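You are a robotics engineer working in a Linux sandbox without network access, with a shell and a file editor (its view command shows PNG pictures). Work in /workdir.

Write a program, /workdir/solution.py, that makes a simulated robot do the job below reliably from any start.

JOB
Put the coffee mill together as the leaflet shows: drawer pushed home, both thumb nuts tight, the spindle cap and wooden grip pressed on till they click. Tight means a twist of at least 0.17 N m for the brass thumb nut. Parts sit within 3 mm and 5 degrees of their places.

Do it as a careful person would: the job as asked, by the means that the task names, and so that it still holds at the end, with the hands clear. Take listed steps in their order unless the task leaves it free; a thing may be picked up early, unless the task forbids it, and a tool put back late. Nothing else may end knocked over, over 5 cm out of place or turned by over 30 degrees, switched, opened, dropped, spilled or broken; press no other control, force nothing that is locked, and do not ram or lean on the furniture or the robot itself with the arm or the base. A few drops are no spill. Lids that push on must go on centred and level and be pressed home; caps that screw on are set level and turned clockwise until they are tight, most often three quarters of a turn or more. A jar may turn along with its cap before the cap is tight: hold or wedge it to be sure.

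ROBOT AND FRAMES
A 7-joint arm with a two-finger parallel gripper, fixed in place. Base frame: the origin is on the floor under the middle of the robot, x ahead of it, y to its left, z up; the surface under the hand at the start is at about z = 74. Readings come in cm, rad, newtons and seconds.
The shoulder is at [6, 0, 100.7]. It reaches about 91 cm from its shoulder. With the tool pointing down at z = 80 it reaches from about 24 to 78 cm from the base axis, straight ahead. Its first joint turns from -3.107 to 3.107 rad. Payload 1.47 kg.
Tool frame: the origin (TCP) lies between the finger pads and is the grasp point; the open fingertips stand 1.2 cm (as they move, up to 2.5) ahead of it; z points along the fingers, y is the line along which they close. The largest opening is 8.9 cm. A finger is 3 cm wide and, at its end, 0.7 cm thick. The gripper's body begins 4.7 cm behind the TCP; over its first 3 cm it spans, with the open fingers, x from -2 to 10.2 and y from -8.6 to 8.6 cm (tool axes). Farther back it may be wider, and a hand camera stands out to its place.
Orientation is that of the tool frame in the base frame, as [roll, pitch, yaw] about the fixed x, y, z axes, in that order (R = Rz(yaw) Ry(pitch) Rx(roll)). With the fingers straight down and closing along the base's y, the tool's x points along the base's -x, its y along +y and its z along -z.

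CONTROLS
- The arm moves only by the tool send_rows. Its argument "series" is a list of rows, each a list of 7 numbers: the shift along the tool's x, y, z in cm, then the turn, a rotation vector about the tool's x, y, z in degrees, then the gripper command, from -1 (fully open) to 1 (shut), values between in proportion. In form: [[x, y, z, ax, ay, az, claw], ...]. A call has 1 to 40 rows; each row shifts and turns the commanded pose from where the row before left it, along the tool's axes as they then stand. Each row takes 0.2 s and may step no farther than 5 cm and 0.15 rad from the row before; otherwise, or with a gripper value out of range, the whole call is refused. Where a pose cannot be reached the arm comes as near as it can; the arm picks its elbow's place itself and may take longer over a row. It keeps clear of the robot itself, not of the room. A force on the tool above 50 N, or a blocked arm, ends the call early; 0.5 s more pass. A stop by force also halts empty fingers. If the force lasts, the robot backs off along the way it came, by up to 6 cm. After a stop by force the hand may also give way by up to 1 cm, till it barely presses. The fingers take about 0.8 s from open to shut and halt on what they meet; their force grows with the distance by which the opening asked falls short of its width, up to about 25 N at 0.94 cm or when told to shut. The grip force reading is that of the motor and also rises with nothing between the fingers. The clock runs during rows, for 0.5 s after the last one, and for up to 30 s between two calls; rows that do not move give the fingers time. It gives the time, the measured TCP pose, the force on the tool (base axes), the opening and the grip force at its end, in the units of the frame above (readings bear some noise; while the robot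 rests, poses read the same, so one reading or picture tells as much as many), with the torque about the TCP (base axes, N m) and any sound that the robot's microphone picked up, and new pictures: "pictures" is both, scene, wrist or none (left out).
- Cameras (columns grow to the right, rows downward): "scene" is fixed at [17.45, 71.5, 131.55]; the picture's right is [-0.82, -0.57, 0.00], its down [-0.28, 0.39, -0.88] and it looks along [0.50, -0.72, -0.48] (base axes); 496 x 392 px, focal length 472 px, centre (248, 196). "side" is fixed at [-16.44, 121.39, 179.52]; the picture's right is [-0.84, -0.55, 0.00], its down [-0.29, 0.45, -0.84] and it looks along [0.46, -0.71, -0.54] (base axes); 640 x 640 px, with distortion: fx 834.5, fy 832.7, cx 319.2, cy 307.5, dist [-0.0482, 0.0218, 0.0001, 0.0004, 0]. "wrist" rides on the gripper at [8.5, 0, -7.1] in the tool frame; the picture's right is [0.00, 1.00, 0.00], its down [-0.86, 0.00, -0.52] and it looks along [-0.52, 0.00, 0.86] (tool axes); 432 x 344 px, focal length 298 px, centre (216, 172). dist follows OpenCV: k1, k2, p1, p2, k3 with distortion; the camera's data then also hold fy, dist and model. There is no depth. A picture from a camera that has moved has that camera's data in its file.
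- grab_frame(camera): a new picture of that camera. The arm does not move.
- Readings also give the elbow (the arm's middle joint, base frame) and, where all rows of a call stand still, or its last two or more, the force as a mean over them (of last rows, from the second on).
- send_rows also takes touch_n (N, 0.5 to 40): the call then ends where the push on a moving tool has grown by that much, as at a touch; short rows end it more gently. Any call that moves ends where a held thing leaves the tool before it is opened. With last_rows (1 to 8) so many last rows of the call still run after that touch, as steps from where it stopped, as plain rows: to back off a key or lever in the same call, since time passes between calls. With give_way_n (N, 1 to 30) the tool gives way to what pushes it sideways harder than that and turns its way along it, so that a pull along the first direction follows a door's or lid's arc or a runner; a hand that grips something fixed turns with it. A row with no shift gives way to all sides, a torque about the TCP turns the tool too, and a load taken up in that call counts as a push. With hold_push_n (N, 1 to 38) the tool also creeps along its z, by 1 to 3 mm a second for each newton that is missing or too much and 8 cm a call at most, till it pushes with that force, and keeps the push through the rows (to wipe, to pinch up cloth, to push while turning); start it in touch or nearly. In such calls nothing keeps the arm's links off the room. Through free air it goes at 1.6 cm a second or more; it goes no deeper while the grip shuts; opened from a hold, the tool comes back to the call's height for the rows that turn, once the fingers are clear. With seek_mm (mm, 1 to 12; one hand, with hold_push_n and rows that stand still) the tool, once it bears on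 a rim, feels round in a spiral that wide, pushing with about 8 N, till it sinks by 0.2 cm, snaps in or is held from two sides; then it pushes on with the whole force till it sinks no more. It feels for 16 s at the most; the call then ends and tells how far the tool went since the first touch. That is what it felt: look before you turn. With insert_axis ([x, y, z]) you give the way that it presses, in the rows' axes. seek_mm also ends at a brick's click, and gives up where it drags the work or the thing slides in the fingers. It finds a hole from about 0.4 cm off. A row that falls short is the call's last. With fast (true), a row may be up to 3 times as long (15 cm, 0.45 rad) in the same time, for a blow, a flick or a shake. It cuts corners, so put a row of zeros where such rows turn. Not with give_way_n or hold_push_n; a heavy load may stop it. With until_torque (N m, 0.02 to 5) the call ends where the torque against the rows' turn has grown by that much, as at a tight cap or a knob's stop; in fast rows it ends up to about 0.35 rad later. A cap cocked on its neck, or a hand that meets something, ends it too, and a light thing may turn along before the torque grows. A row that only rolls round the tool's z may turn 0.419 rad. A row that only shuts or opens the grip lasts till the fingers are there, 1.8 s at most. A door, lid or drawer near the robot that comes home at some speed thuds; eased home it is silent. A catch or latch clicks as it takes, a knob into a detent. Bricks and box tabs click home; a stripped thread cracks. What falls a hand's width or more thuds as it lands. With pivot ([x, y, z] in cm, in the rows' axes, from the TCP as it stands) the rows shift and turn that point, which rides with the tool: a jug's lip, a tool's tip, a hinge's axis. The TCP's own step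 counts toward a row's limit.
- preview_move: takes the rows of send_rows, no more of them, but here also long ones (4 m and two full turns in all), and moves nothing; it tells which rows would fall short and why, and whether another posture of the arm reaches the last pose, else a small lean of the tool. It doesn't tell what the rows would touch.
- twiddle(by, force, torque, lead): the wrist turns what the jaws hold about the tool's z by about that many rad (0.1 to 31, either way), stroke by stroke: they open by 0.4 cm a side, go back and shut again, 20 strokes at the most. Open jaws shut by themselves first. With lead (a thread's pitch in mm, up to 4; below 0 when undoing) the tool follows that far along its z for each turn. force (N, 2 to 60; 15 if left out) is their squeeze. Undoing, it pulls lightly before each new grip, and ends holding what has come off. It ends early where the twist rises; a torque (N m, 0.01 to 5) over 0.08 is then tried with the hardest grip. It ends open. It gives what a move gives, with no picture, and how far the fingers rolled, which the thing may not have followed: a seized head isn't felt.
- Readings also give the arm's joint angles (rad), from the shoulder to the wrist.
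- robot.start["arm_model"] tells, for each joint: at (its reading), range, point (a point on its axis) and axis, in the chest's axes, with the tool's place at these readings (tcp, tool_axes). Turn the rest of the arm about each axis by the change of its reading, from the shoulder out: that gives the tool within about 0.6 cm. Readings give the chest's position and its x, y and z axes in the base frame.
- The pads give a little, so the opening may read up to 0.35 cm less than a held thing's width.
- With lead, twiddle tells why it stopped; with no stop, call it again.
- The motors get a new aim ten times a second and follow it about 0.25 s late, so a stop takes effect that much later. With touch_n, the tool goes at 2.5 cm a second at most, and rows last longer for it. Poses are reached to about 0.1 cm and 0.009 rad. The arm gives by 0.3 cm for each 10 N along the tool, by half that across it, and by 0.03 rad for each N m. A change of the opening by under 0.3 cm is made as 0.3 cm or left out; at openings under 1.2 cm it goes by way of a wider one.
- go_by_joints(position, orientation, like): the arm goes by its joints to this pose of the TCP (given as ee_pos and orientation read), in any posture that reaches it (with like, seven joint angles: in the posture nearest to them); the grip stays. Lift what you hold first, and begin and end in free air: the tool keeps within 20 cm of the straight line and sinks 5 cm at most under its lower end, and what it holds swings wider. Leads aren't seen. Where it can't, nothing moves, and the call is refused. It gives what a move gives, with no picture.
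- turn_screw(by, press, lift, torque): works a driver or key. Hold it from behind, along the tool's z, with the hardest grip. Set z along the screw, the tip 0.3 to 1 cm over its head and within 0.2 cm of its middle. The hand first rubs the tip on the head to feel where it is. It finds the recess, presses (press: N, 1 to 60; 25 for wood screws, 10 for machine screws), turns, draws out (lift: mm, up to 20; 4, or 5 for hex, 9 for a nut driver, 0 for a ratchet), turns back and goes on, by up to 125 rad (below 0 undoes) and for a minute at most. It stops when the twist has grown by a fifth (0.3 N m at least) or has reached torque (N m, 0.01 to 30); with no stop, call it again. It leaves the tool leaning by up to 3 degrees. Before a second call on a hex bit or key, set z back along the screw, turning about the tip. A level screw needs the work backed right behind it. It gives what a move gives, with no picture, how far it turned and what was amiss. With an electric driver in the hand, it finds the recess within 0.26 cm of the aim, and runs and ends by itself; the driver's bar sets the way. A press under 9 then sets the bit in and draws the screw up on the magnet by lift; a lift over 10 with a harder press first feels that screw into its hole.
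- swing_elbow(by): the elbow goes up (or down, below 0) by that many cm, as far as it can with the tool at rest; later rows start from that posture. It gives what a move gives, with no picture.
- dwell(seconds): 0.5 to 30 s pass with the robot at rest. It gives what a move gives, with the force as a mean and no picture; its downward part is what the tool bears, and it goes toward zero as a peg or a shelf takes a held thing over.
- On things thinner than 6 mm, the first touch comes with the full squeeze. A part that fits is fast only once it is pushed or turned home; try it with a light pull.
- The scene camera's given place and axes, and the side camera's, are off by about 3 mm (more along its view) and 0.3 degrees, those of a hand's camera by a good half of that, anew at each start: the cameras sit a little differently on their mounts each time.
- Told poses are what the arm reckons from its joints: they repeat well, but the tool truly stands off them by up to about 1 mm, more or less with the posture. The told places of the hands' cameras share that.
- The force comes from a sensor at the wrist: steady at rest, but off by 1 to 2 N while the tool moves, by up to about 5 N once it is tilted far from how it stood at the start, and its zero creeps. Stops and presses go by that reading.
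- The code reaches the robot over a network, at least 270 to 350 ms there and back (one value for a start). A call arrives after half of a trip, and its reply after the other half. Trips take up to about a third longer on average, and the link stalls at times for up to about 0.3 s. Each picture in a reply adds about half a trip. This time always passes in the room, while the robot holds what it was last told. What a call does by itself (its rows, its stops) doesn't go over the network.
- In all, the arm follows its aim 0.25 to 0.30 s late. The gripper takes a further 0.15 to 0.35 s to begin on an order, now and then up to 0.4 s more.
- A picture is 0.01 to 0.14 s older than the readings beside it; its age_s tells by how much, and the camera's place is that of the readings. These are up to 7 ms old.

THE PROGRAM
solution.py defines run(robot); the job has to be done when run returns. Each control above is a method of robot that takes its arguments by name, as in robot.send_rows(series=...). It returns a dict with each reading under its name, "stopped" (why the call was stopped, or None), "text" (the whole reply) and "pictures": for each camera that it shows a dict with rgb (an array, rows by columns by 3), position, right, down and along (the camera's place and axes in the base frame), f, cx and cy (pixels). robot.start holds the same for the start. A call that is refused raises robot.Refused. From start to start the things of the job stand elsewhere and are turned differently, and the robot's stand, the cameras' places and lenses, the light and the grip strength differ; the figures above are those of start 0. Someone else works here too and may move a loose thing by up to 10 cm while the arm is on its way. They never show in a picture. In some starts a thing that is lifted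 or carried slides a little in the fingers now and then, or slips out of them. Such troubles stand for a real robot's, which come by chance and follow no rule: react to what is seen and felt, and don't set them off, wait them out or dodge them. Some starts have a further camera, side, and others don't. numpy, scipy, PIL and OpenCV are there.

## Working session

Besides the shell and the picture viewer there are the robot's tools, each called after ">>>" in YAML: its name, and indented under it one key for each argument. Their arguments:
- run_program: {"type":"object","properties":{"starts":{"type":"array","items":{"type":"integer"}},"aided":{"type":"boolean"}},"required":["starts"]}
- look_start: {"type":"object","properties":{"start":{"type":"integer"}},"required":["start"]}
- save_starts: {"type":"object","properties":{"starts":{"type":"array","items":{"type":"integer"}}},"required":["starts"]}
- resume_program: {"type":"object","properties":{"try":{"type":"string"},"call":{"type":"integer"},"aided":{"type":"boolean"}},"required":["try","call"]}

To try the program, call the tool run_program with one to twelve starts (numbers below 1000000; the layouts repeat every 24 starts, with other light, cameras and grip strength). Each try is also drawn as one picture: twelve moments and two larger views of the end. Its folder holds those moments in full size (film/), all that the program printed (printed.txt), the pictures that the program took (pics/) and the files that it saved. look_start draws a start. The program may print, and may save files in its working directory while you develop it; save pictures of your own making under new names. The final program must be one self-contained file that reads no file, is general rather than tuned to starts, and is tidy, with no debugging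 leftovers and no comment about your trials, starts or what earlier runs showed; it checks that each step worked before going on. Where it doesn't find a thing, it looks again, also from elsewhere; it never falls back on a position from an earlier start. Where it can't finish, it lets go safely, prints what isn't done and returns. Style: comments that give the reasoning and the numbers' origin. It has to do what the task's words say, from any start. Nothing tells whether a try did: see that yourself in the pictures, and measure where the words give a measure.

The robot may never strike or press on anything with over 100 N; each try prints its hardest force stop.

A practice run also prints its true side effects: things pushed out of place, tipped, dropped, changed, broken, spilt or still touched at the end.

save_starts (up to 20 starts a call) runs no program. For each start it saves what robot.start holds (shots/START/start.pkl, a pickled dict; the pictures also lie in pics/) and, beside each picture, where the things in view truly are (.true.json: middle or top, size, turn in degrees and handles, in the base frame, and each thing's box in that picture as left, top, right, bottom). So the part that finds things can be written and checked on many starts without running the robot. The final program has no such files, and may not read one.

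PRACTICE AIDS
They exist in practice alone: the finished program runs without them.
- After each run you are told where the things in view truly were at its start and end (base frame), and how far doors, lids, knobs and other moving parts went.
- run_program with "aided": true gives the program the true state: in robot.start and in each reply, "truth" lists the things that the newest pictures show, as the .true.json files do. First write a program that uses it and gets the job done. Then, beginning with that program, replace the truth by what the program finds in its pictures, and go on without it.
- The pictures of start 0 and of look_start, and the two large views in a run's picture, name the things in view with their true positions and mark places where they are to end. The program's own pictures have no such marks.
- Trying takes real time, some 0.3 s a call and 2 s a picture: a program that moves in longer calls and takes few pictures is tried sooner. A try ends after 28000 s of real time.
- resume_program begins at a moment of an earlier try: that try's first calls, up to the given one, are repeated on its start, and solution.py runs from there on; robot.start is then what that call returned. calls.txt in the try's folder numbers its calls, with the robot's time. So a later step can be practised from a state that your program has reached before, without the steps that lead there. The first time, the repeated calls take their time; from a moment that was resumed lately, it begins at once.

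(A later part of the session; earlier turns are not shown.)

>>> run_program:
  starts: [311,312,313,314,315,316,317,318,319,320,321,322]
  aided: true

```text
start 311: the program ran to its end; ended at 2124 s after 1114 calls; force stops 0; side effects: none; picture: runs/055_start311/film.png
truly, at the start (base frame, cm): coffee mill middle [65.2, 4.0, 81.9], turned 16.0 degrees; ring burr middle [75.4, 18.8, 76.1], turned 132.0 degrees; mill spindle middle [69.5, 20.5, 81.4], turned -90.0 degrees; coil spring middle [70.5, 29.4, 75.8], turned 166.0 degrees; spring collar middle [63.0, 24.5, 75.8], turned -90.0 degrees; bean hopper middle [71.3, 46.3, 76.6], turned 72.0 degrees; brass pillar middle [81.3, 34.3, 76.3], turned -136.0 degrees; hopper lid middle [73.7, -15.1, 75.9], turned -87.0 degrees; brass pillar middle [69.0, 24.5, 77.1], turned 131.0 degrees; hopper lid middle [64.0, -13.5, 75.9], turned -111.0 degrees; iron bridge middle [51.0, 31.0, 76.0], turned -90.0 degrees; bearing bush middle [59.9, 31.7, 75.5], turned 154.0 degrees; setting wheel middle [56.5, 23.0, 75.8], turned -90.0 degrees; fibre washer middle [50.5, -14.2, 75.7], turned -87.0 degrees; crank handle middle [56.4, -18.2, 76.4], turned -90.0 degrees; mill drawer middle [65.6, -36.3, 77.2], turned 96.0 degrees
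truly, at the end (base frame, cm): coffee mill middle [55.7, 4.5, 81.9], turned -88.0 degrees; ring burr middle [55.9, 4.5, 83.1], turned 146.0 degrees; mill spindle middle [55.9, 4.6, 86.7], turned -149.0 degrees; spring collar middle [55.9, 4.5, 86.8], turned -153.0 degrees; bean hopper middle [56.0, 4.5, 85.5], turned 93.0 degrees; brass pillar middle [56.2, -2.3, 85.3], turned 43.0 degrees; hopper lid middle [52.7, 4.4, 88.4], turned 92.0 degrees; brass pillar middle [55.6, 11.4, 85.3], turned 146.0 degrees; hopper lid middle [59.2, 4.6, 88.4], turned -88.0 degrees; iron bridge middle [55.9, 4.6, 88.1], turned -88.0 degrees; bearing bush middle [55.9, 4.6, 88.5], turned 139.0 degrees; setting wheel middle [55.9, 4.7, 89.7], turned -105.0 degrees; fibre washer middle [55.9, 4.7, 90.3], turned -91.0 degrees; crank handle middle [56.0, 0.5, 91.9], turned -89.0 degrees; mill drawer middle [53.6, 4.4, 77.6], turned -88.0 degrees; brass thumb nut middle [56.1, -2.3, 89.2], turned -107.0 degrees
Trying again: the pillar slipped out of the fingers
The mill is put together.

start 312: the program ran to its end; ended at 1981 s after 1002 calls; force stops 0; side effects: none; picture: runs/055_start312/film.png
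truly, at the start (base frame, cm): coffee mill middle [70.3, -8.8, 81.9], turned -91.0 degrees; ring burr middle [75.4, 10.9, 76.1], turned 180.0 degrees; mill spindle middle [74.5, 5.5, 81.4], turned -90.0 degrees; coil spring middle [70.1, 3.9, 75.8], turned 165.0 degrees; spring collar middle [68.0, 9.5, 75.8], turned -90.0 degrees; bean hopper middle [80.6, 31.7, 76.5], turned -128.0 degrees; brass pillar middle [69.6, 33.1, 76.3], turned 31.0 degrees; hopper lid middle [80.1, -31.2, 75.9], turned -90.0 degrees; brass pillar middle [68.5, 24.8, 77.1], turned -10.0 degrees; hopper lid middle [69.4, -27.5, 75.9], turned 105.0 degrees; iron bridge middle [56.0, 16.0, 76.0], turned -90.0 degrees; bearing bush middle [58.4, 31.3, 74.7], turned 79.0 degrees; setting wheel middle [61.5, 8.0, 75.8], turned -90.0 degrees; fibre washer middle [57.0, -29.0, 75.7], turned -90.0 degrees; crank handle middle [63.5, -31.0, 76.4], turned -90.0 degrees; mill drawer middle [73.2, -55.0, 76.9], turned 104.0 degrees
truly, at the end (base frame, cm): coffee mill middle [55.7, -11.0, 81.9], turned -91.0 degrees; ring burr middle [55.9, -11.1, 83.1], turned -147.0 degrees; mill spindle middle [55.9, -11.0, 86.7], turned -92.0 degrees; spring collar middle [55.9, -10.9, 86.8], turned -58.0 degrees; bean hopper middle [55.8, -11.1, 85.5], turned -112.0 degrees; brass pillar middle [55.8, -17.8, 85.3], turned -21.0 degrees; hopper lid middle [52.5, -11.2, 88.4], turned 89.0 degrees; brass pillar middle [56.0, -4.3, 85.3], turned -82.0 degrees; hopper lid middle [59.1, -11.2, 88.4], turned -91.0 degrees; iron bridge middle [55.8, -10.9, 88.1], turned 89.0 degrees; bearing bush middle [55.9, -10.9, 88.5], turned -36.0 degrees; setting wheel middle [55.9, -10.9, 89.7], turned -126.0 degrees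; fibre washer middle [55.9, -10.9, 90.3], turned -103.0 degrees; crank handle middle [55.7, -15.1, 91.9], turned -92.0 degrees; mill drawer middle [53.6, -10.9, 77.6], turned -91.0 degrees; brass thumb nut middle [55.8, -17.8, 89.2], turned -29.0 degrees
Trying again: the lid slipped out of the fingers
No close look for the lid: the camera can't get near enough
The mill is put together.

start 313: the program ran to its end; ended at 3067 s after 1584 calls; force stops 14, the hardest at 52 N; side effects: none; picture: runs/055_start313/film.png
truly, at the start (base frame, cm): coffee mill middle [67.5, -3.1, 81.9], turned 87.0 degrees; ring burr middle [71.9, 21.6, 76.1], turned 139.0 degrees; mill spindle middle [69.5, 15.5, 81.4], turned -90.0 degrees; coil spring middle [70.6, 9.8, 75.0], turned 24.0 degrees; spring collar middle [63.0, 19.5, 75.8], turned -90.0 degrees; bean hopper middle [71.5, 41.1, 76.6], turned -82.0 degrees; brass pillar middle [70.0, 28.4, 77.1], turned 61.0 degrees; hopper lid middle [75.1, -21.2, 75.9], turned -90.0 degrees; brass pillar middle [62.5, 8.8, 76.3], turned -126.0 degrees; hopper lid middle [67.3, -21.2, 75.9], turned -90.0 degrees; iron bridge middle [51.0, 26.0, 76.0], turned -90.0 degrees; bearing bush middle [59.8, 44.0, 74.7], turned 110.0 degrees; setting wheel middle [56.5, 18.0, 75.8], turned -90.0 degrees; fibre washer middle [52.0, -19.0, 75.7], turned -90.0 degrees; crank handle middle [58.5, -21.0, 76.4], turned -90.0 degrees; mill drawer middle [68.7, -42.9, 77.0], turned -2.0 degrees
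truly, at the end (base frame, cm): coffee mill middle [55.9, -1.2, 81.9], turned -89.0 degrees; ring burr middle [56.1, -1.2, 83.1], turned 91.0 degrees; mill spindle middle [56.1, -1.2, 86.6], turned -95.0 degrees; spring collar middle [56.1, -1.3, 86.8], turned -141.0 degrees; bean hopper middle [56.0, -1.3, 85.5], turned -104.0 degrees; brass pillar middle [56.2, -8.1, 85.3], turned 3.0 degrees; hopper lid middle [52.7, -1.4, 88.4], turned 91.0 degrees; brass pillar middle [56.0, 5.5, 85.3], turned -163.0 degrees; hopper lid middle [59.4, -1.2, 88.4], turned -89.0 degrees; iron bridge middle [56.1, -1.1, 88.1], turned 91.0 degrees; bearing bush middle [56.1, -1.2, 88.5], turned 57.0 degrees; setting wheel middle [56.1, -1.2, 89.7], turned -124.0 degrees; fibre washer middle [56.1, -1.2, 90.3], turned -79.0 degrees; crank handle middle [55.8, -5.3, 92.0], turned -95.0 degrees; mill drawer middle [53.8, -1.3, 77.6], turned -89.0 degrees; brass thumb nut middle [56.0, 5.6, 89.2], turned 61.0 degrees
Trying again: the burr slipped out of the fingers
Trying again: the cap is not to be seen in its place
Trying again: the cap is caught on something
Trying again: the cap is caught on something
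Trying again: the cap is caught on something
Trying again: the cap is caught on something
Trying again: the cap has not clicked
Trying again: the cap has not clicked
Trying again: the cap has not clicked
Trying again: the cap has not clicked
Trying again: the cap has not clicked
Trying again: the cap has not clicked
Trying again: the cap has not clicked
Trying again: the cap has not clicked
Trying again: the cap has not clicked
Trying again: the cap has not clicked
Trying again: the cap has not clicked
Trying again: the cap has not clicked
Trying again: the cap has not clicked
Trying again: the cap has not clicked
Stopped: the cap did not get into its place.  Not done: cap, grip

start 314: the program ran to its end; ended at 1814 s after 929 calls; force stops 0; side effects: none; picture: runs/055_start314/film.png
truly, at the start (base frame, cm): coffee mill middle [70.5, -8.4, 81.9], turned -90.0 degrees; ring burr middle [77.0, 19.3, 76.1], turned -95.0 degrees; mill spindle middle [74.5, 10.5, 81.4], turned -90.0 degrees; coil spring middle [67.7, 23.1, 75.8], turned 31.0 degrees; spring collar middle [68.0, 14.5, 75.8], turned -90.0 degrees; bean hopper middle [82.0, 31.4, 76.9], turned -6.0 degrees; brass pillar middle [69.9, 41.4, 76.3], turned -94.0 degrees; hopper lid middle [80.1, -26.2, 75.9], turned -90.0 degrees; brass pillar middle [66.9, 8.9, 77.1], turned 108.0 degrees; hopper lid middle [72.3, -26.2, 75.9], turned -90.0 degrees; iron bridge middle [56.0, 21.0, 76.0], turned -90.0 degrees; bearing bush middle [59.8, 32.2, 75.5], turned 39.0 degrees; setting wheel middle [61.5, 13.0, 75.8], turned -90.0 degrees; fibre washer middle [57.0, -24.0, 75.7], turned -90.0 degrees; crank handle middle [63.5, -26.0, 76.4], turned -90.0 degrees; mill drawer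 middle [69.7, -43.4, 77.2], turned 98.0 degrees
truly, at the end (base frame, cm): coffee mill middle [55.7, -6.0, 81.9], turned -90.0 degrees; ring burr middle [55.9, -5.9, 83.1], turned 128.0 degrees; mill spindle middle [55.9, -5.9, 86.6], turned -90.0 degrees; coil spring middle [55.9, -5.8, 85.4], turned -33.0 degrees; spring collar middle [55.9, -5.9, 86.8], turned -69.0 degrees; bean hopper middle [55.9, -5.8, 85.5], turned 1.0 degrees; brass pillar middle [55.9, -12.8, 85.3], turned -129.0 degrees; hopper lid middle [52.5, -5.8, 88.4], turned 90.0 degrees; brass pillar middle [55.8, 0.9, 85.3], turned 130.0 degrees; hopper lid middle [59.1, -5.7, 88.4], turned -90.0 degrees; iron bridge middle [55.8, -5.9, 88.1], turned 90.0 degrees; bearing bush middle [55.9, -5.9, 88.5], turned 12.0 degrees; setting wheel middle [55.9, -5.9, 89.7], turned -115.0 degrees; fibre washer middle [55.9, -5.9, 90.3], turned -64.0 degrees; crank handle middle [55.9, -10.0, 91.9], turned -90.0 degrees; mill drawer middle [53.5, -6.0, 77.6], turned -90.0 degrees
The mill is put together.

start 315: the program ran to its end; ended at 2054 s after 1084 calls; force stops 0; side effects: none; picture: runs/055_start315/film.png
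truly, at the start (base frame, cm): coffee mill middle [68.3, -5.2, 81.9], turned 90.0 degrees; ring burr middle [61.7, 40.9, 75.3], turned 7.0 degrees; mill spindle middle [69.5, 10.5, 81.4], turned -90.0 degrees; coil spring middle [65.7, 33.5, 75.8], turned 147.0 degrees; spring collar middle [63.0, 14.5, 75.8], turned -90.0 degrees; bean hopper middle [76.3, 31.8, 76.9], turned 92.0 degrees; brass pillar middle [70.8, 16.9, 77.1], turned 96.0 degrees; hopper lid middle [75.1, -26.2, 75.9], turned -90.0 degrees; brass pillar middle [77.1, 16.9, 77.1], turned 162.0 degrees; hopper lid middle [65.0, -22.0, 75.9], turned -93.0 degrees; iron bridge middle [51.0, 21.0, 76.0], turned -90.0 degrees; bearing bush middle [55.2, 39.8, 74.7], turned -72.0 degrees; setting wheel middle [56.5, 13.0, 75.8], turned -90.0 degrees; fibre washer middle [52.0, -24.0, 75.7], turned -90.0 degrees; crank handle middle [58.5, -26.0, 76.4], turned -90.0 degrees; mill drawer middle [58.1, -48.5, 77.0], turned -82.0 degrees
truly, at the end (base frame, cm): coffee mill middle [56.0, -6.2, 81.9], turned -83.0 degrees; ring burr middle [56.2, -6.1, 83.1], turned -55.0 degrees; mill spindle middle [56.3, -6.1, 86.7], turned -144.0 degrees; coil spring middle [56.1, -6.1, 85.4], turned 4.0 degrees; spring collar middle [56.2, -6.2, 86.8], turned -133.0 degrees; bean hopper middle [56.2, -6.0, 85.5], turned -18.0 degrees; brass pillar middle [55.5, 0.6, 85.3], turned 54.0 degrees; hopper lid middle [53.0, -6.4, 88.4], turned 97.0 degrees; brass pillar middle [57.1, -12.9, 85.3], turned -115.0 degrees; hopper lid middle [59.6, -5.6, 88.4], turned -83.0 degrees; iron bridge middle [56.3, -6.0, 88.1], turned 97.0 degrees; bearing bush middle [56.3, -6.1, 88.5], turned -166.0 degrees; setting wheel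 middle [56.3, -6.1, 89.7], turned -123.0 degrees; fibre washer middle [56.3, -6.1, 90.3], turned -62.0 degrees; crank handle middle [56.7, -10.2, 91.9], turned -84.0 degrees; mill drawer middle [53.9, -6.4, 77.6], turned -83.0 degrees
The mill is put together.

start 316: the program ran to its end; ended at 1948 s after 1044 calls; force stops 0; side effects: none; picture: runs/055_start316/film.png
truly, at the start (base frame, cm): coffee mill middle [59.0, -15.0, 81.9], turned 173.0 degrees; ring burr middle [81.5, 22.2, 75.3], turned 179.0 degrees; mill spindle middle [69.5, 0.5, 81.4], turned -90.0 degrees; coil spring middle [74.6, -0.6, 75.8], turned 63.0 degrees; spring collar middle [63.0, 4.5, 75.8], turned -90.0 degrees; bean hopper middle [70.8, 15.5, 76.9], turned -72.0 degrees; brass pillar middle [61.5, 1.0, 77.1], turned -67.0 degrees; hopper lid middle [75.1, -36.2, 75.9], turned -90.0 degrees; brass pillar middle [61.9, 28.1, 74.8], turned -180.0 degrees; hopper lid middle [67.3, -36.2, 75.9], turned -90.0 degrees; iron bridge middle [51.0, 11.0, 76.0], turned -90.0 degrees; bearing bush middle [56.6, 15.4, 75.5], turned 129.0 degrees; setting wheel middle [56.5, 3.0, 75.8], turned -90.0 degrees; fibre washer middle [52.0, -34.0, 75.7], turned -90.0 degrees; crank handle middle [58.5, -36.0, 76.4], turned -90.0 degrees; mill drawer middle [64.0, -54.3, 77.2], turned 115.0 degrees
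truly, at the end (base frame, cm): coffee mill middle [55.9, -15.9, 81.9], turned -93.0 degrees; ring burr middle [56.1, -15.9, 83.1], turned -12.0 degrees; mill spindle middle [56.1, -15.8, 86.6], turned -93.0 degrees; coil spring middle [56.0, -15.8, 85.4], turned 148.0 degrees; spring collar middle [56.1, -15.8, 86.8], turned -130.0 degrees; bean hopper middle [56.0, -15.9, 85.5], turned -127.0 degrees; brass pillar middle [56.4, -9.1, 85.3], turned -82.0 degrees; hopper lid middle [52.8, -15.9, 88.4], turned 87.0 degrees; brass pillar middle [55.8, -22.6, 85.3], turned -81.0 degrees; hopper lid middle [59.4, -16.0, 88.4], turned -93.0 degrees; iron bridge middle [56.1, -15.8, 88.1], turned 87.0 degrees; bearing bush middle [56.1, -15.8, 88.5], turned 89.0 degrees; setting wheel middle [56.1, -15.8, 89.7], turned -110.0 degrees; fibre washer middle [56.2, -15.8, 90.3], turned -69.0 degrees; crank handle middle [55.9, -19.9, 91.9], turned -93.0 degrees; mill drawer middle [53.8, -15.7, 77.6], turned -93.0 degrees
Trying again: the bridge has slid too far in the fingers
Trying again: the fingers met something on their way to the bridge
The mill is put together.

start 317: the program ran to its end; ended at 1948 s after 1023 calls; force stops 0; side effects: none; picture: runs/055_start317/film.png
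truly, at the start (base frame, cm): coffee mill middle [65.1, -1.0, 81.9], turned -161.0 degrees; ring burr middle [63.6, 38.8, 76.1], turned -41.0 degrees; mill spindle middle [69.5, 15.5, 81.4], turned -90.0 degrees; coil spring middle [67.4, 21.4, 75.8], turned -163.0 degrees; spring collar middle [63.0, 19.5, 75.8], turned -90.0 degrees; bean hopper middle [78.0, 33.0, 76.9], turned -135.0 degrees; brass pillar middle [66.7, 44.4, 76.3], turned -177.0 degrees; hopper lid middle [75.1, -21.2, 75.9], turned -90.0 degrees; brass pillar middle [65.1, 10.1, 74.8], turned -2.0 degrees; hopper lid middle [67.3, -21.2, 75.9], turned -90.0 degrees; iron bridge middle [51.0, 26.0, 76.0], turned -90.0 degrees; bearing bush middle [54.3, 45.7, 74.7], turned -12.0 degrees; setting wheel middle [56.5, 18.0, 75.8], turned -90.0 degrees; fibre washer middle [52.0, -19.0, 75.7], turned -90.0 degrees; crank handle middle [58.5, -21.0, 76.4], turned -90.0 degrees; mill drawer middle [64.1, -40.6, 77.2], turned 28.0 degrees
truly, at the end (base frame, cm): coffee mill middle [55.9, -1.2, 81.9], turned -92.0 degrees; ring burr middle [56.0, -1.2, 83.1], turned -73.0 degrees; mill spindle middle [56.1, -1.1, 86.7], turned -153.0 degrees; coil spring middle [56.0, -1.2, 85.4], turned -123.0 degrees; spring collar middle [56.1, -1.2, 86.8], turned -117.0 degrees; bean hopper middle [55.9, -1.2, 85.5], turned 178.0 degrees; brass pillar middle [55.9, -7.9, 85.3], turned 5.0 degrees; hopper lid middle [52.7, -1.1, 88.4], turned 89.0 degrees; brass pillar middle [56.3, 5.7, 85.3], turned 114.0 degrees; hopper lid middle [59.3, -1.2, 88.4], turned -91.0 degrees; iron bridge middle [56.0, -1.1, 88.1], turned -91.0 degrees; bearing bush middle [56.1, -1.1, 88.5], turned -60.0 degrees; setting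 wheel middle [56.1, -1.1, 89.7], turned -123.0 degrees; fibre washer middle [56.1, -1.1, 90.3], turned -83.0 degrees; crank handle middle [55.9, -5.3, 91.9], turned -93.0 degrees; mill drawer middle [53.7, -1.1, 77.6], turned -92.0 degrees
The mill is put together.

start 318: the program ran to its end; ended at 1740 s after 938 calls; force stops 0; side effects: none; picture: runs/055_start318/film.png
truly, at the start (base frame, cm): coffee mill middle [64.6, -16.3, 81.9], turned -31.0 degrees; ring burr middle [75.0, 6.5, 76.1], turned -90.0 degrees; mill spindle middle [69.5, 0.5, 81.4], turned -90.0 degrees; coil spring middle [68.3, 8.8, 75.8], turned 2.0 degrees; spring collar middle [63.0, 4.5, 75.8], turned -90.0 degrees; bean hopper middle [81.5, 19.1, 76.5], turned -85.0 degrees; brass pillar middle [66.6, 29.7, 76.3], turned 27.0 degrees; hopper lid middle [75.1, -36.2, 75.9], turned -90.0 degrees; brass pillar middle [62.9, 30.8, 76.3], turned -173.0 degrees; hopper lid middle [67.3, -36.2, 75.9], turned -90.0 degrees; iron bridge middle [51.0, 11.0, 76.0], turned -90.0 degrees; bearing bush middle [57.6, 8.0, 75.5], turned -104.0 degrees; setting wheel middle [56.5, 3.0, 75.8], turned -90.0 degrees; fibre washer middle [52.0, -34.0, 75.7], turned -90.0 degrees; crank handle middle [58.5, -36.0, 76.4], turned -90.0 degrees; mill drawer middle [68.2, -59.9, 77.0], turned 130.0 degrees
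truly, at the end (base frame, cm): coffee mill middle [55.9, -15.9, 81.9], turned -87.0 degrees; ring burr middle [56.1, -15.9, 83.1], turned -125.0 degrees; mill spindle middle [56.2, -15.8, 86.7], turned -88.0 degrees; coil spring middle [56.0, -15.8, 85.4], turned -37.0 degrees; spring collar middle [56.1, -15.8, 86.8], turned -117.0 degrees; bean hopper middle [56.1, -15.9, 85.5], turned 143.0 degrees; brass pillar middle [55.8, -9.1, 85.3], turned -1.0 degrees; hopper lid middle [52.8, -16.0, 88.4], turned 93.0 degrees; brass pillar middle [56.5, -22.7, 85.3], turned 129.0 degrees; hopper lid middle [59.4, -15.7, 88.4], turned -87.0 degrees; iron bridge middle [56.1, -15.8, 88.1], turned 93.0 degrees; bearing bush middle [56.2, -15.8, 88.5], turned -121.0 degrees; setting wheel middle [56.2, -15.8, 89.7], turned -132.0 degrees; fibre washer middle [56.2, -15.8, 90.3], turned -89.0 degrees; crank handle middle [56.3, -19.9, 91.9], turned -88.0 degrees; mill drawer middle [53.8, -15.9, 77.6], turned -87.0 degrees
The mill is put together.

start 319: the program ran to its end; ended at 1825 s after 945 calls; force stops 0; side effects: none; picture: runs/055_start319/film.png
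truly, at the start (base frame, cm): coffee mill middle [70.8, -9.5, 81.9], turned -177.0 degrees; ring burr middle [62.2, 22.0, 76.1], turned 15.0 degrees; mill spindle middle [69.5, 5.5, 81.4], turned -90.0 degrees; coil spring middle [61.9, 36.4, 75.0], turned -152.0 degrees; spring collar middle [63.0, 9.5, 75.8], turned -90.0 degrees; bean hopper middle [72.3, 22.8, 76.9], turned -90.0 degrees; brass pillar middle [69.4, 1.3, 76.3], turned -19.0 degrees; hopper lid middle [75.1, -31.2, 75.9], turned -90.0 degrees; brass pillar middle [81.6, 22.3, 76.3], turned -170.0 degrees; hopper lid middle [67.3, -31.2, 75.9], turned -90.0 degrees; iron bridge middle [51.0, 16.0, 76.0], turned -90.0 degrees; bearing bush middle [55.2, 34.7, 74.7], turned 19.0 degrees; setting wheel middle [56.5, 8.0, 75.8], turned -90.0 degrees; fibre washer middle [52.0, -29.0, 75.7], turned -90.0 degrees; crank handle middle [59.0, -28.2, 76.4], turned -94.0 degrees; mill drawer middle [70.2, -51.2, 77.2], turned -77.0 degrees
truly, at the end (base frame, cm): coffee mill middle [56.1, -11.1, 81.9], turned -87.0 degrees; ring burr middle [56.3, -11.1, 83.1], turned -18.0 degrees; mill spindle middle [56.3, -11.1, 86.7], turned -88.0 degrees; coil spring middle [56.3, -11.0, 85.4], turned -112.0 degrees; spring collar middle [56.3, -11.1, 86.8], turned -82.0 degrees; bean hopper middle [56.3, -11.1, 85.5], turned -137.0 degrees; brass pillar middle [56.0, -4.3, 85.3], turned -55.0 degrees; hopper lid middle [53.0, -11.2, 88.4], turned 93.0 degrees; brass pillar middle [56.5, -17.9, 85.3], turned -163.0 degrees; hopper lid middle [59.6, -10.9, 88.4], turned -87.0 degrees; iron bridge middle [56.3, -11.0, 88.1], turned 93.0 degrees; bearing bush middle [56.3, -11.0, 88.5], turned -100.0 degrees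; setting wheel middle [56.3, -11.0, 89.7], turned -103.0 degrees; fibre washer middle [56.3, -11.0, 90.3], turned -64.0 degrees; crank handle middle [56.4, -15.1, 92.0], turned -88.0 degrees; mill drawer middle [53.9, -11.3, 77.6], turned -87.0 degrees
The mill is put together.

start 320: the program ran to its end; ended at 2053 s after 1077 calls; force stops 0; side effects: none; picture: runs/055_start320/film.png
truly, at the start (base frame, cm): coffee mill middle [70.3, -16.9, 81.9], turned -90.0 degrees; ring burr middle [73.7, 5.9, 76.1], turned -63.0 degrees; mill spindle middle [69.5, 0.5, 81.4], turned -90.0 degrees; coil spring middle [64.8, 24.3, 75.8], turned -118.0 degrees; spring collar middle [63.0, 4.5, 75.8], turned -90.0 degrees; bean hopper middle [76.7, 26.8, 76.5], turned 17.0 degrees; brass pillar middle [68.1, 4.9, 77.1], turned 3.0 degrees; hopper lid middle [74.8, -36.7, 75.9], turned -90.0 degrees; brass pillar middle [65.6, -3.4, 76.3], turned 36.0 degrees; hopper lid middle [67.0, -36.7, 75.9], turned -90.0 degrees; iron bridge middle [51.0, 11.0, 76.0], turned -90.0 degrees; bearing bush middle [48.5, 23.6, 75.5], turned -99.0 degrees; setting wheel middle [56.5, 3.0, 75.8], turned -90.0 degrees; fibre washer middle [51.7, -34.6, 75.7], turned -90.0 degrees; crank handle middle [57.5, -34.2, 76.4], turned -81.0 degrees; mill drawer middle [64.9, -55.3, 77.2], turned 11.0 degrees
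truly, at the end (base frame, cm): coffee mill middle [55.7, -16.3, 81.9], turned -90.0 degrees; ring burr middle [55.9, -16.4, 83.1], turned -94.0 degrees; mill spindle middle [55.9, -16.3, 86.7], turned -91.0 degrees; coil spring middle [56.1, -16.3, 85.4], turned 149.0 degrees; spring collar middle [56.0, -16.3, 86.8], turned -98.0 degrees; bean hopper middle [55.9, -16.3, 85.5], turned 7.0 degrees; brass pillar middle [55.9, -23.1, 85.3], turned -45.0 degrees; hopper lid middle [52.6, -16.4, 88.4], turned 90.0 degrees; brass pillar middle [55.8, -9.6, 85.3], turned -4.0 degrees; hopper lid middle [59.3, -16.3, 88.4], turned -90.0 degrees; iron bridge middle [55.9, -16.2, 88.1], turned 90.0 degrees; bearing bush middle [55.9, -16.3, 88.5], turned -137.0 degrees; setting wheel middle [55.9, -16.3, 89.7], turned -116.0 degrees; fibre washer middle [55.9, -16.3, 90.3], turned -97.0 degrees; crank handle middle [55.9, -20.5, 91.9], turned -91.0 degrees; mill drawer middle [53.5, -16.4, 77.6], turned -90.0 degrees
Trying again: the burr slipped out of the fingers
Trying again: the burr slipped out of the fingers
Trying again: the hopper slipped out of the fingers
Trying again: the lid slipped out of the fingers
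The mill is put together.

start 321: the program ran to its end; ended at 1804 s after 974 calls; force stops 0; side effects: none; picture: runs/055_start321/film.png
truly, at the start (base frame, cm): coffee mill middle [63.6, -12.4, 81.9], turned 170.0 degrees; ring burr middle [75.7, 2.7, 76.1], turned 25.0 degrees; mill spindle middle [69.5, 5.5, 81.4], turned -90.0 degrees; coil spring middle [63.1, 33.3, 75.0], turned 159.0 degrees; spring collar middle [63.0, 9.5, 75.8], turned -90.0 degrees; bean hopper middle [72.3, 31.1, 76.6], turned 102.0 degrees; brass pillar middle [61.0, 28.4, 77.1], turned -2.0 degrees; hopper lid middle [74.9, -32.3, 75.9], turned -90.0 degrees; brass pillar middle [67.4, 14.2, 77.1], turned -49.0 degrees; hopper lid middle [67.1, -32.3, 75.9], turned -90.0 degrees; iron bridge middle [51.0, 16.0, 76.0], turned -90.0 degrees; bearing bush middle [58.8, 13.3, 75.5], turned -19.0 degrees; setting wheel middle [56.5, 8.0, 75.8], turned -90.0 degrees; fibre washer middle [51.8, -30.2, 75.7], turned -90.0 degrees; crank handle middle [58.3, -32.2, 76.4], turned -90.0 degrees; mill drawer middle [70.3, -46.3, 77.2], turned -90.0 degrees
truly, at the end (base frame, cm): coffee mill middle [55.7, -11.7, 81.9], turned -95.0 degrees; ring burr middle [55.9, -11.7, 83.1], turned -35.0 degrees; mill spindle middle [55.9, -11.7, 86.6], turned -96.0 degrees; spring collar middle [56.0, -11.7, 86.8], turned -82.0 degrees; bean hopper middle [55.9, -11.6, 85.5], turned 66.0 degrees; brass pillar middle [55.3, -18.5, 85.3], turned -1.0 degrees; hopper lid middle [52.6, -11.3, 88.4], turned 85.0 degrees; brass pillar middle [56.6, -4.9, 85.3], turned -95.0 degrees; hopper lid middle [59.2, -11.8, 88.4], turned -95.0 degrees; iron bridge middle [55.9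, -11.6, 88.1], turned 85.0 degrees; bearing bush middle [56.0, -11.6, 88.5], turned -16.0 degrees; setting wheel middle [56.0, -11.6, 89.7], turned -129.0 degrees; fibre washer middle [56.0, -11.6, 90.3], turned -39.0 degrees; crank handle middle [55.5, -15.8, 91.9], turned -96.0 degrees; mill drawer middle [53.6, -11.4, 77.6], turned -95.0 degrees; brass thumb nut middle [56.6, -5.0, 89.2], turned 85.0 degrees
The mill is put together.

start 322: the program ran to its end; ended at 1884 s after 1000 calls; force stops 0; side effects: none; picture: runs/055_start322/film.png
truly, at the start (base frame, cm): coffee mill middle [67.5, -6.0, 81.9], turned -90.0 degrees; ring burr middle [75.2, 9.0, 76.1], turned -9.0 degrees; mill spindle middle [69.5, 10.5, 81.4], turned -90.0 degrees; coil spring middle [68.6, 5.2, 75.0], turned 14.0 degrees; spring collar middle [63.0, 14.5, 75.8], turned -90.0 degrees; bean hopper middle [80.5, 21.0, 76.6], turned -149.0 degrees; brass pillar middle [74.1, 38.8, 76.3], turned 139.0 degrees; hopper lid middle [74.7, -26.4, 75.9], turned -89.0 degrees; brass pillar middle [69.5, 16.6, 77.1], turned -133.0 degrees; hopper lid middle [65.6, -22.6, 75.9], turned -118.0 degrees; iron bridge middle [51.0, 21.0, 76.0], turned -90.0 degrees; bearing bush middle [57.0, 20.0, 75.5], turned -90.0 degrees; setting wheel middle [56.5, 13.0, 75.8], turned -90.0 degrees; fibre washer middle [51.5, -24.6, 75.7], turned -89.0 degrees; crank handle middle [58.0, -26.5, 76.4], turned -89.0 degrees; mill drawer middle [69.3, -49.3, 77.0], turned 42.0 degrees
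truly, at the end (base frame, cm): coffee mill middle [55.6, -6.1, 81.9], turned -89.0 degrees; ring burr middle [55.7, -6.2, 83.1], turned -77.0 degrees; mill spindle middle [55.8, -6.1, 86.7], turned -150.0 degrees; coil spring middle [55.9, -6.2, 85.4], turned 38.0 degrees; spring collar middle [55.8, -6.1, 86.8], turned -113.0 degrees; bean hopper middle [55.8, -6.2, 85.5], turned 108.0 degrees; brass pillar middle [55.9, -13.0, 85.3], turned 91.0 degrees; hopper lid middle [52.4, -6.2, 88.4], turned 91.0 degrees; brass pillar middle [55.7, 0.6, 85.3], turned -176.0 degrees; hopper lid middle [59.0, -6.1, 88.4], turned -89.0 degrees; iron bridge middle [55.7, -6.0, 88.1], turned 91.0 degrees; bearing bush middle [55.8, -6.1, 88.5], turned -123.0 degrees; setting wheel middle [55.8, -6.1, 89.7], turned -123.0 degrees; fibre washer middle [55.8, -6.1, 90.3], turned -83.0 degrees; crank handle middle [55.8, -10.2, 91.9], turned -90.0 degrees; mill drawer middle [53.4, -6.1, 77.6], turned -89.0 degrees
Trying again: the mill is not where it was
Trying again: the fingers closed to 0.0 cm on the nut, not to 2.4
The mill is put together.
```

```bash
cd /workdir; grep -v "glide\|route\| mill 0" runs/055_start313/log.txt | awk '/===== crank/,/END cpu/' | cut -c1-190 | head -95
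```

```text
1677.4 #891 ===== crank cpu 89
1686.5 #896 confirm crank [0.59, 0.59, 0.32] [ 58.49 -21.09  76.47] 2
1686.5 #896       true crank handle [58.5, -21.0, 76.4] tilt 0 yaw -90.0 mine-true [-0.01 -0.09  0.07] tilt 1.7
1686.5 #896 plan crank 6.3 (4.3, 2, 0)
1695.7 #899 take crank 0.59 0.65 True [-0.01  0.   -0.01]
1695.7 #899       true crank handle [58.5, -21.0, 76.4] tilt 0 yaw -90.0 mine-true [-0.02 -0.09  0.06] tilt 1.4
1703.3 #902 grip 1.2 1.14 [-0.02  0.01 -0.06]
1705.4 #904 gauge crank 984 [0.53, 0.46, 0.34, 0.46, 0.52] [0.04 0.02 0.02] [-0.   -0.81 -0.  ] 1.2
1705.4 #904       true crank handle [58.5, -21.1, 79.4] tilt 0 yaw -90.0 mine-true [-0.01 -0.03  0.09] tilt 1.1
1709.8 #907 gauge crank 982 [0.54, 0.22, 0.41, 0.22, 0.47] [-0.   -0.   -0.03] [-0.    0.24 -0.  ] 1.2
1709.8 #907       true crank handle [56.0, -5.3, 97.1] tilt 1 yaw -89.0 mine-true [ 0.02 -0.    0.02] tilt 0.3
1709.8 #907       true crank handle [56.0, -5.3, 97.1] tilt 1 yaw -89.0 mine-true [ 0.02 -0.    0.02] tilt 0.3
1709.8 #907       true mill spindle [56.0, -1.2, 86.6] tilt 0 yaw -110.0 mine-true [0.13 0.   0.07] tilt 0.7
1716.0 #909 gate 19.3 0 18.41 [ 0.4  0.  -1.5] [-0.03 -0.05]
1723.2 #913 stall? 17.98 16.55 [ 0.3 -0.4 -0.4]
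1741.8 #917 stall? 16.56 16.55 [ 0.3 -0.5  0.1]
1741.8 #917 lowered 16.56 16.55 [ 0.3 -0.5  0.1]
1753.3 #925 guide spindle [0.62 0.26] [-0.02  0.05 19.  ] [ 0.36  0.3  -0.  ]
1753.3 #925 examine crank [0.6, 0.6, 0.61] short 0.10 aside 0.08 askew 3.0
1753.3 #925       true crank handle [56.1, -5.3, 92.1] tilt 1 yaw -89.0 mine-true [0.01 0.01 0.12] tilt 3.3
1753.3 #925 ===== cap cpu 95
1761.1 #930 confirm cap [0.5, 0.53, 0.63] [ 60.7  -43.72  74.85] 90
1761.1 #930 plan cap 24.0 None
1767.4 #933 take cap 0.66 0.67 True [-0.01  0.   -0.01]
1775.0 #936 grip 1.76 1.76 [ 0.02  0.04 -0.03]
1777.1 #938 gauge cap 242 [0.68, 0.53, 0.54, 0.54, 0.56] [-0.05  0.   -0.  ] [-0.   -0.03  0.  ] 1.76
1777.1 #938 put_down cap [ 40.  -44.   74.9] 90 0 13.2
1782.9 #941 gauge cap 243 [0.64, 0.53, 0.51, 0.54, 0.56] [0.01 0.   0.03] [-0.    0.08 -0.  ] 1.76
1801.8 #952 confirm cap [0.66, 0.52, 0.66] [ 39.98 -44.13  74.93] 90
1801.8 #952 plan cap 22.2 (3.0, 46, 45)
1812.8 #957 take cap 0.7 0.54 True [-0.01  0.02 -0.04]
1820.1 #960 grip 1.8 1.76 [ 0.03  0.04 -0.09]
1822.3 #962 gauge cap 162 [0.57, 0.39, 0.4, 0.41, 0.43] [0.07 0.02 0.01] [ 0.   -0.07 -0.  ] 1.8
1833.7 #969 gauge cap 159 [0.63, 0.54, 0.42, 0.55, 0.42] [-0.01  0.01 -0.02] [ 0.  -0.2 -0. ] 1.76
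1833.7 #969 guide spindle [0.68] [-0.2   0.15 19.  ] [-0.05 -0.54 -0.  ]
1833.7 #969       true mill spindle [56.0, -1.2, 86.7] tilt 0 yaw -98.0 mine-true [ 0.18  0.19 -0.03] tilt 0.5
1841.0 #972 gate 19.3 0 19.26 [ 1.1 -0.4 -0.1] [-0.05  0.02]
1843.1 #974 gauge cap 161 [0.48, 0.51, 0.37, 0.52, 0.38] [-0.    0.   -0.07] [ 0.   -4.64 -0.  ] 1.76
1843.1 #974 guide spindle [0.71] [-0.1  0.1 19. ] [ 0.21 -0.14 -0.  ]
1843.1 #974       true mill spindle [56.0, -1.2, 86.7] tilt 0 yaw -98.0 mine-true [ 0.15  0.11 -0.03] tilt 0.3
1858.4 #980 gate 19.3 1 19.34 [ 0.8 -1.   0. ] [-0.04  0.01]
1873.3 #987 gate 19.3 1 19.32 [ 0.7 -1.   0. ] [0.01 0.2 ]
1879.3 #990 gate 19.3 1 18.6 [ 0.9 -1.1 -0.5] [-0.01 -0.2 ]
1883.5 #992 stall? 18.4 18.3 [ 1.1 -1.2  0.3]
1883.5 #992 stall? 18.4 18.3 [ 1.1 -1.2  0.3]
1883.5 #992 lowered 18.4 18.3 [ 1.1 -1.2  0.3]
1898.7 #1002 examine cap [0.59, 0.62, 0.63] short 0.11 aside 0.07 askew 5.7
1914.1 #1008 press 8 [ 0.1  -0.01 -0.04] [-0.2 -0.6  7.8] False
1917.4 #1009 press 14 [ 0.15 -0.02 -0.05] [-2.5 -0.6 13.7] False
1920.8 #1010    ! send_rows  ['heard: snap'] open 0.0
1920.8 #1010 press 20 [ 0.21  0.   -0.14] [-4.9 -0.9 19.8] True
1931.0 #1017 examine cap [0.4, 0.42, 0.38] short -0.12 aside 0.09 askew 9.0
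1940.5 #1021 examine cap [0.35, 0.35, 0.31] short -0.08 aside 0.12 askew 6.1
1940.5 #1021 TROUBLE the cap is not to be seen in its place
1972.5 #1040 search cap [56.1  -1.18 93.21]
1972.5 #1040 suspects cap [(0.67, array([56., -1., 93.])), (0.66, array([56., -1., 93.])), (0.65, array([56., -1., 93.])), (0.64, array([56., -1., 93.]))]
2006.4 #1044 confirm cap [0.62, 0.61, 0.56] [55.78 -1.24 93.04] 0
2014.9 #1049 confirm cap [0.36, 0.29, 0.36] [57.35 -6.37 84.93] 9
2027.6 #1056 confirm cap [0.26, 0.0, 0.0] [53.17 -3.05 84.3 ] 15
2044.0 #1067 search cap [56.1  -1.18 93.21]
2044.0 #1067 suspects cap [(0.52, array([49., 30., 76.])), (0.51, array([49., 27., 76.])), (0.3, array([ 63., -13.,  75.])), (0.26, array([ 74., -14.,  75.]))]
2052.0 #1071 confirm cap [0.11, 0.0, 0.16] [49.87 29.39 75.75] 67
2057.2 #1075 confirm cap [0.08, 0.05, 0.17] [48.7  29.79 75.13] 54
2112.5 #1120 search cap [56.1  -1.18 93.21]
2112.5 #1120 suspects cap [(0.44, array([63., -1., 75.])), (0.35, array([64., -8., 74.])), (0.33, array([84., 13., 75.])), (0.32, array([84., 16., 75.]))]
2130.9 #1126 confirm cap [0.0, 0.0, 0.0] [63.48 -0.5  74.85] 90
2136.4 #1130 confirm cap [0.18, 0.03, 0.25] [63.39 -9.57 75.03] 21
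2143.5 #1134 confirm cap [0.12, 0.09, 0.0] [83.29 13.63 75.16] 98
2143.5 #1134 plan cap 1.9 (0.6, 0, 0)
2151.8 #1138 take cap 0.6 0.64 True [0.01 0.03 0.02]
2159.4 #1141 grip 1.8 1.76 [ 0.01  0.01 -0.01]
2175.0 #1149 TROUBLE the cap is caught on something
2189.9 #1159 confirm cap [0.33, 0.63, 0.59] [55.79 -1.29 93.  ] 0
2189.9 #1159 plan cap 2.2 (0.6, 0, 0)
2194.6 #1162 take cap 0.63 0.6 True [0.   0.02 0.02]
2201.9 #1165 grip 1.8 1.76 [ 0.12  0.02 -0.11]
2214.8 #1172 TROUBLE the cap is caught on something
2229.2 #1182 confirm cap [0.3, 0.64, 0.57] [55.82 -1.28 92.98] 0
2229.2 #1182 plan cap 2.2 (0.6, 0, 0)
2234.0 #1185 take cap 0.61 0.59 True [0.02 0.01 0.03]
2241.3 #1188 grip 1.8 1.76 [ 0.01 -0.04  0.09]
2252.8 #1194 TROUBLE the cap is caught on something
2267.2 #1204 confirm cap [0.32, 0.62, 0.57] [55.84 -1.27 92.97] 0
2267.2 #1204 plan cap 2.3 (0.6, 0, 0)
2272.3 #1207 take cap 0.6 0.6 True [0.04 0.01 0.03]
2280.0 #1210 grip 1.76 1.76 [-0.03  0.04  0.07]
2293.2 #1217 TROUBLE the cap is caught on something
2307.5 #1227 confirm cap [0.36, 0.65, 0.59] [55.89 -1.26 92.98] 0
2313.9 #1231 examine cap [0.57, 0.38, 0.46] short 0.00 aside 0.25 askew 5.0
2330.8 #1237 press 8 [ 0.12  0.03 -0.04] [-0.5  0.3  8.8] False
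2334.1 #1238 press 14 [ 0.14  0.04 -0.04] [-3.   0.3 13.6] False
2337.4 #1239 press 20 [ 0.21  0.03 -0.04] [-6.8  0.5 21.2] False
2340.8 #1240 press 26 [ 0.23  0.03 -0.05] [-7.7  1.2 25.3] False
2344.1 #1241 press 32 [ 0.24  0.05 -0.05] [-9.6  0.5 32.5] False
2347.4 #1242 press 38 [ 0.26  0.06 -0.06] [-12.9   0.8  38.8] False
```

```bash
cd /workdir; wc -l src/*; ls runs | tail -15; cat dev/build.sh
```

```text
    95 src/a_base.py
   146 src/b_arm.py
   245 src/c_shapes.py
   318 src/d_view.py
   339 src/e_find.py
   282 src/f_plan.py
   100 src/g_parts.py
   285 src/h_scout.py
   390 src/i_handle.py
   449 src/j_job.py
  2649 total
053_start309
053_start310
054_start294
055_start311
055_start312
055_start313
055_start314
055_start315
055_start316
055_start317
055_start318
055_start319
055_start320
055_start321
055_start322
#!/bin/bash
# build.sh [dev|final] -> solution.py ; always also dev/sol.py (with the dev wrapper)
cd /workdir; cat src/[a-z]_*.py dev/wrap.py > dev/sol.py
if [ "$1" = dev ]; then cp dev/sol.py solution.py; elif [ "$1" = final ]; then cat src/[a-z]_*.py | grep -v '#D$' > solution.py; fi
python -m py_compile dev/sol.py solution.py; python -m pyflakes dev/sol.py 2>/dev/null
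```

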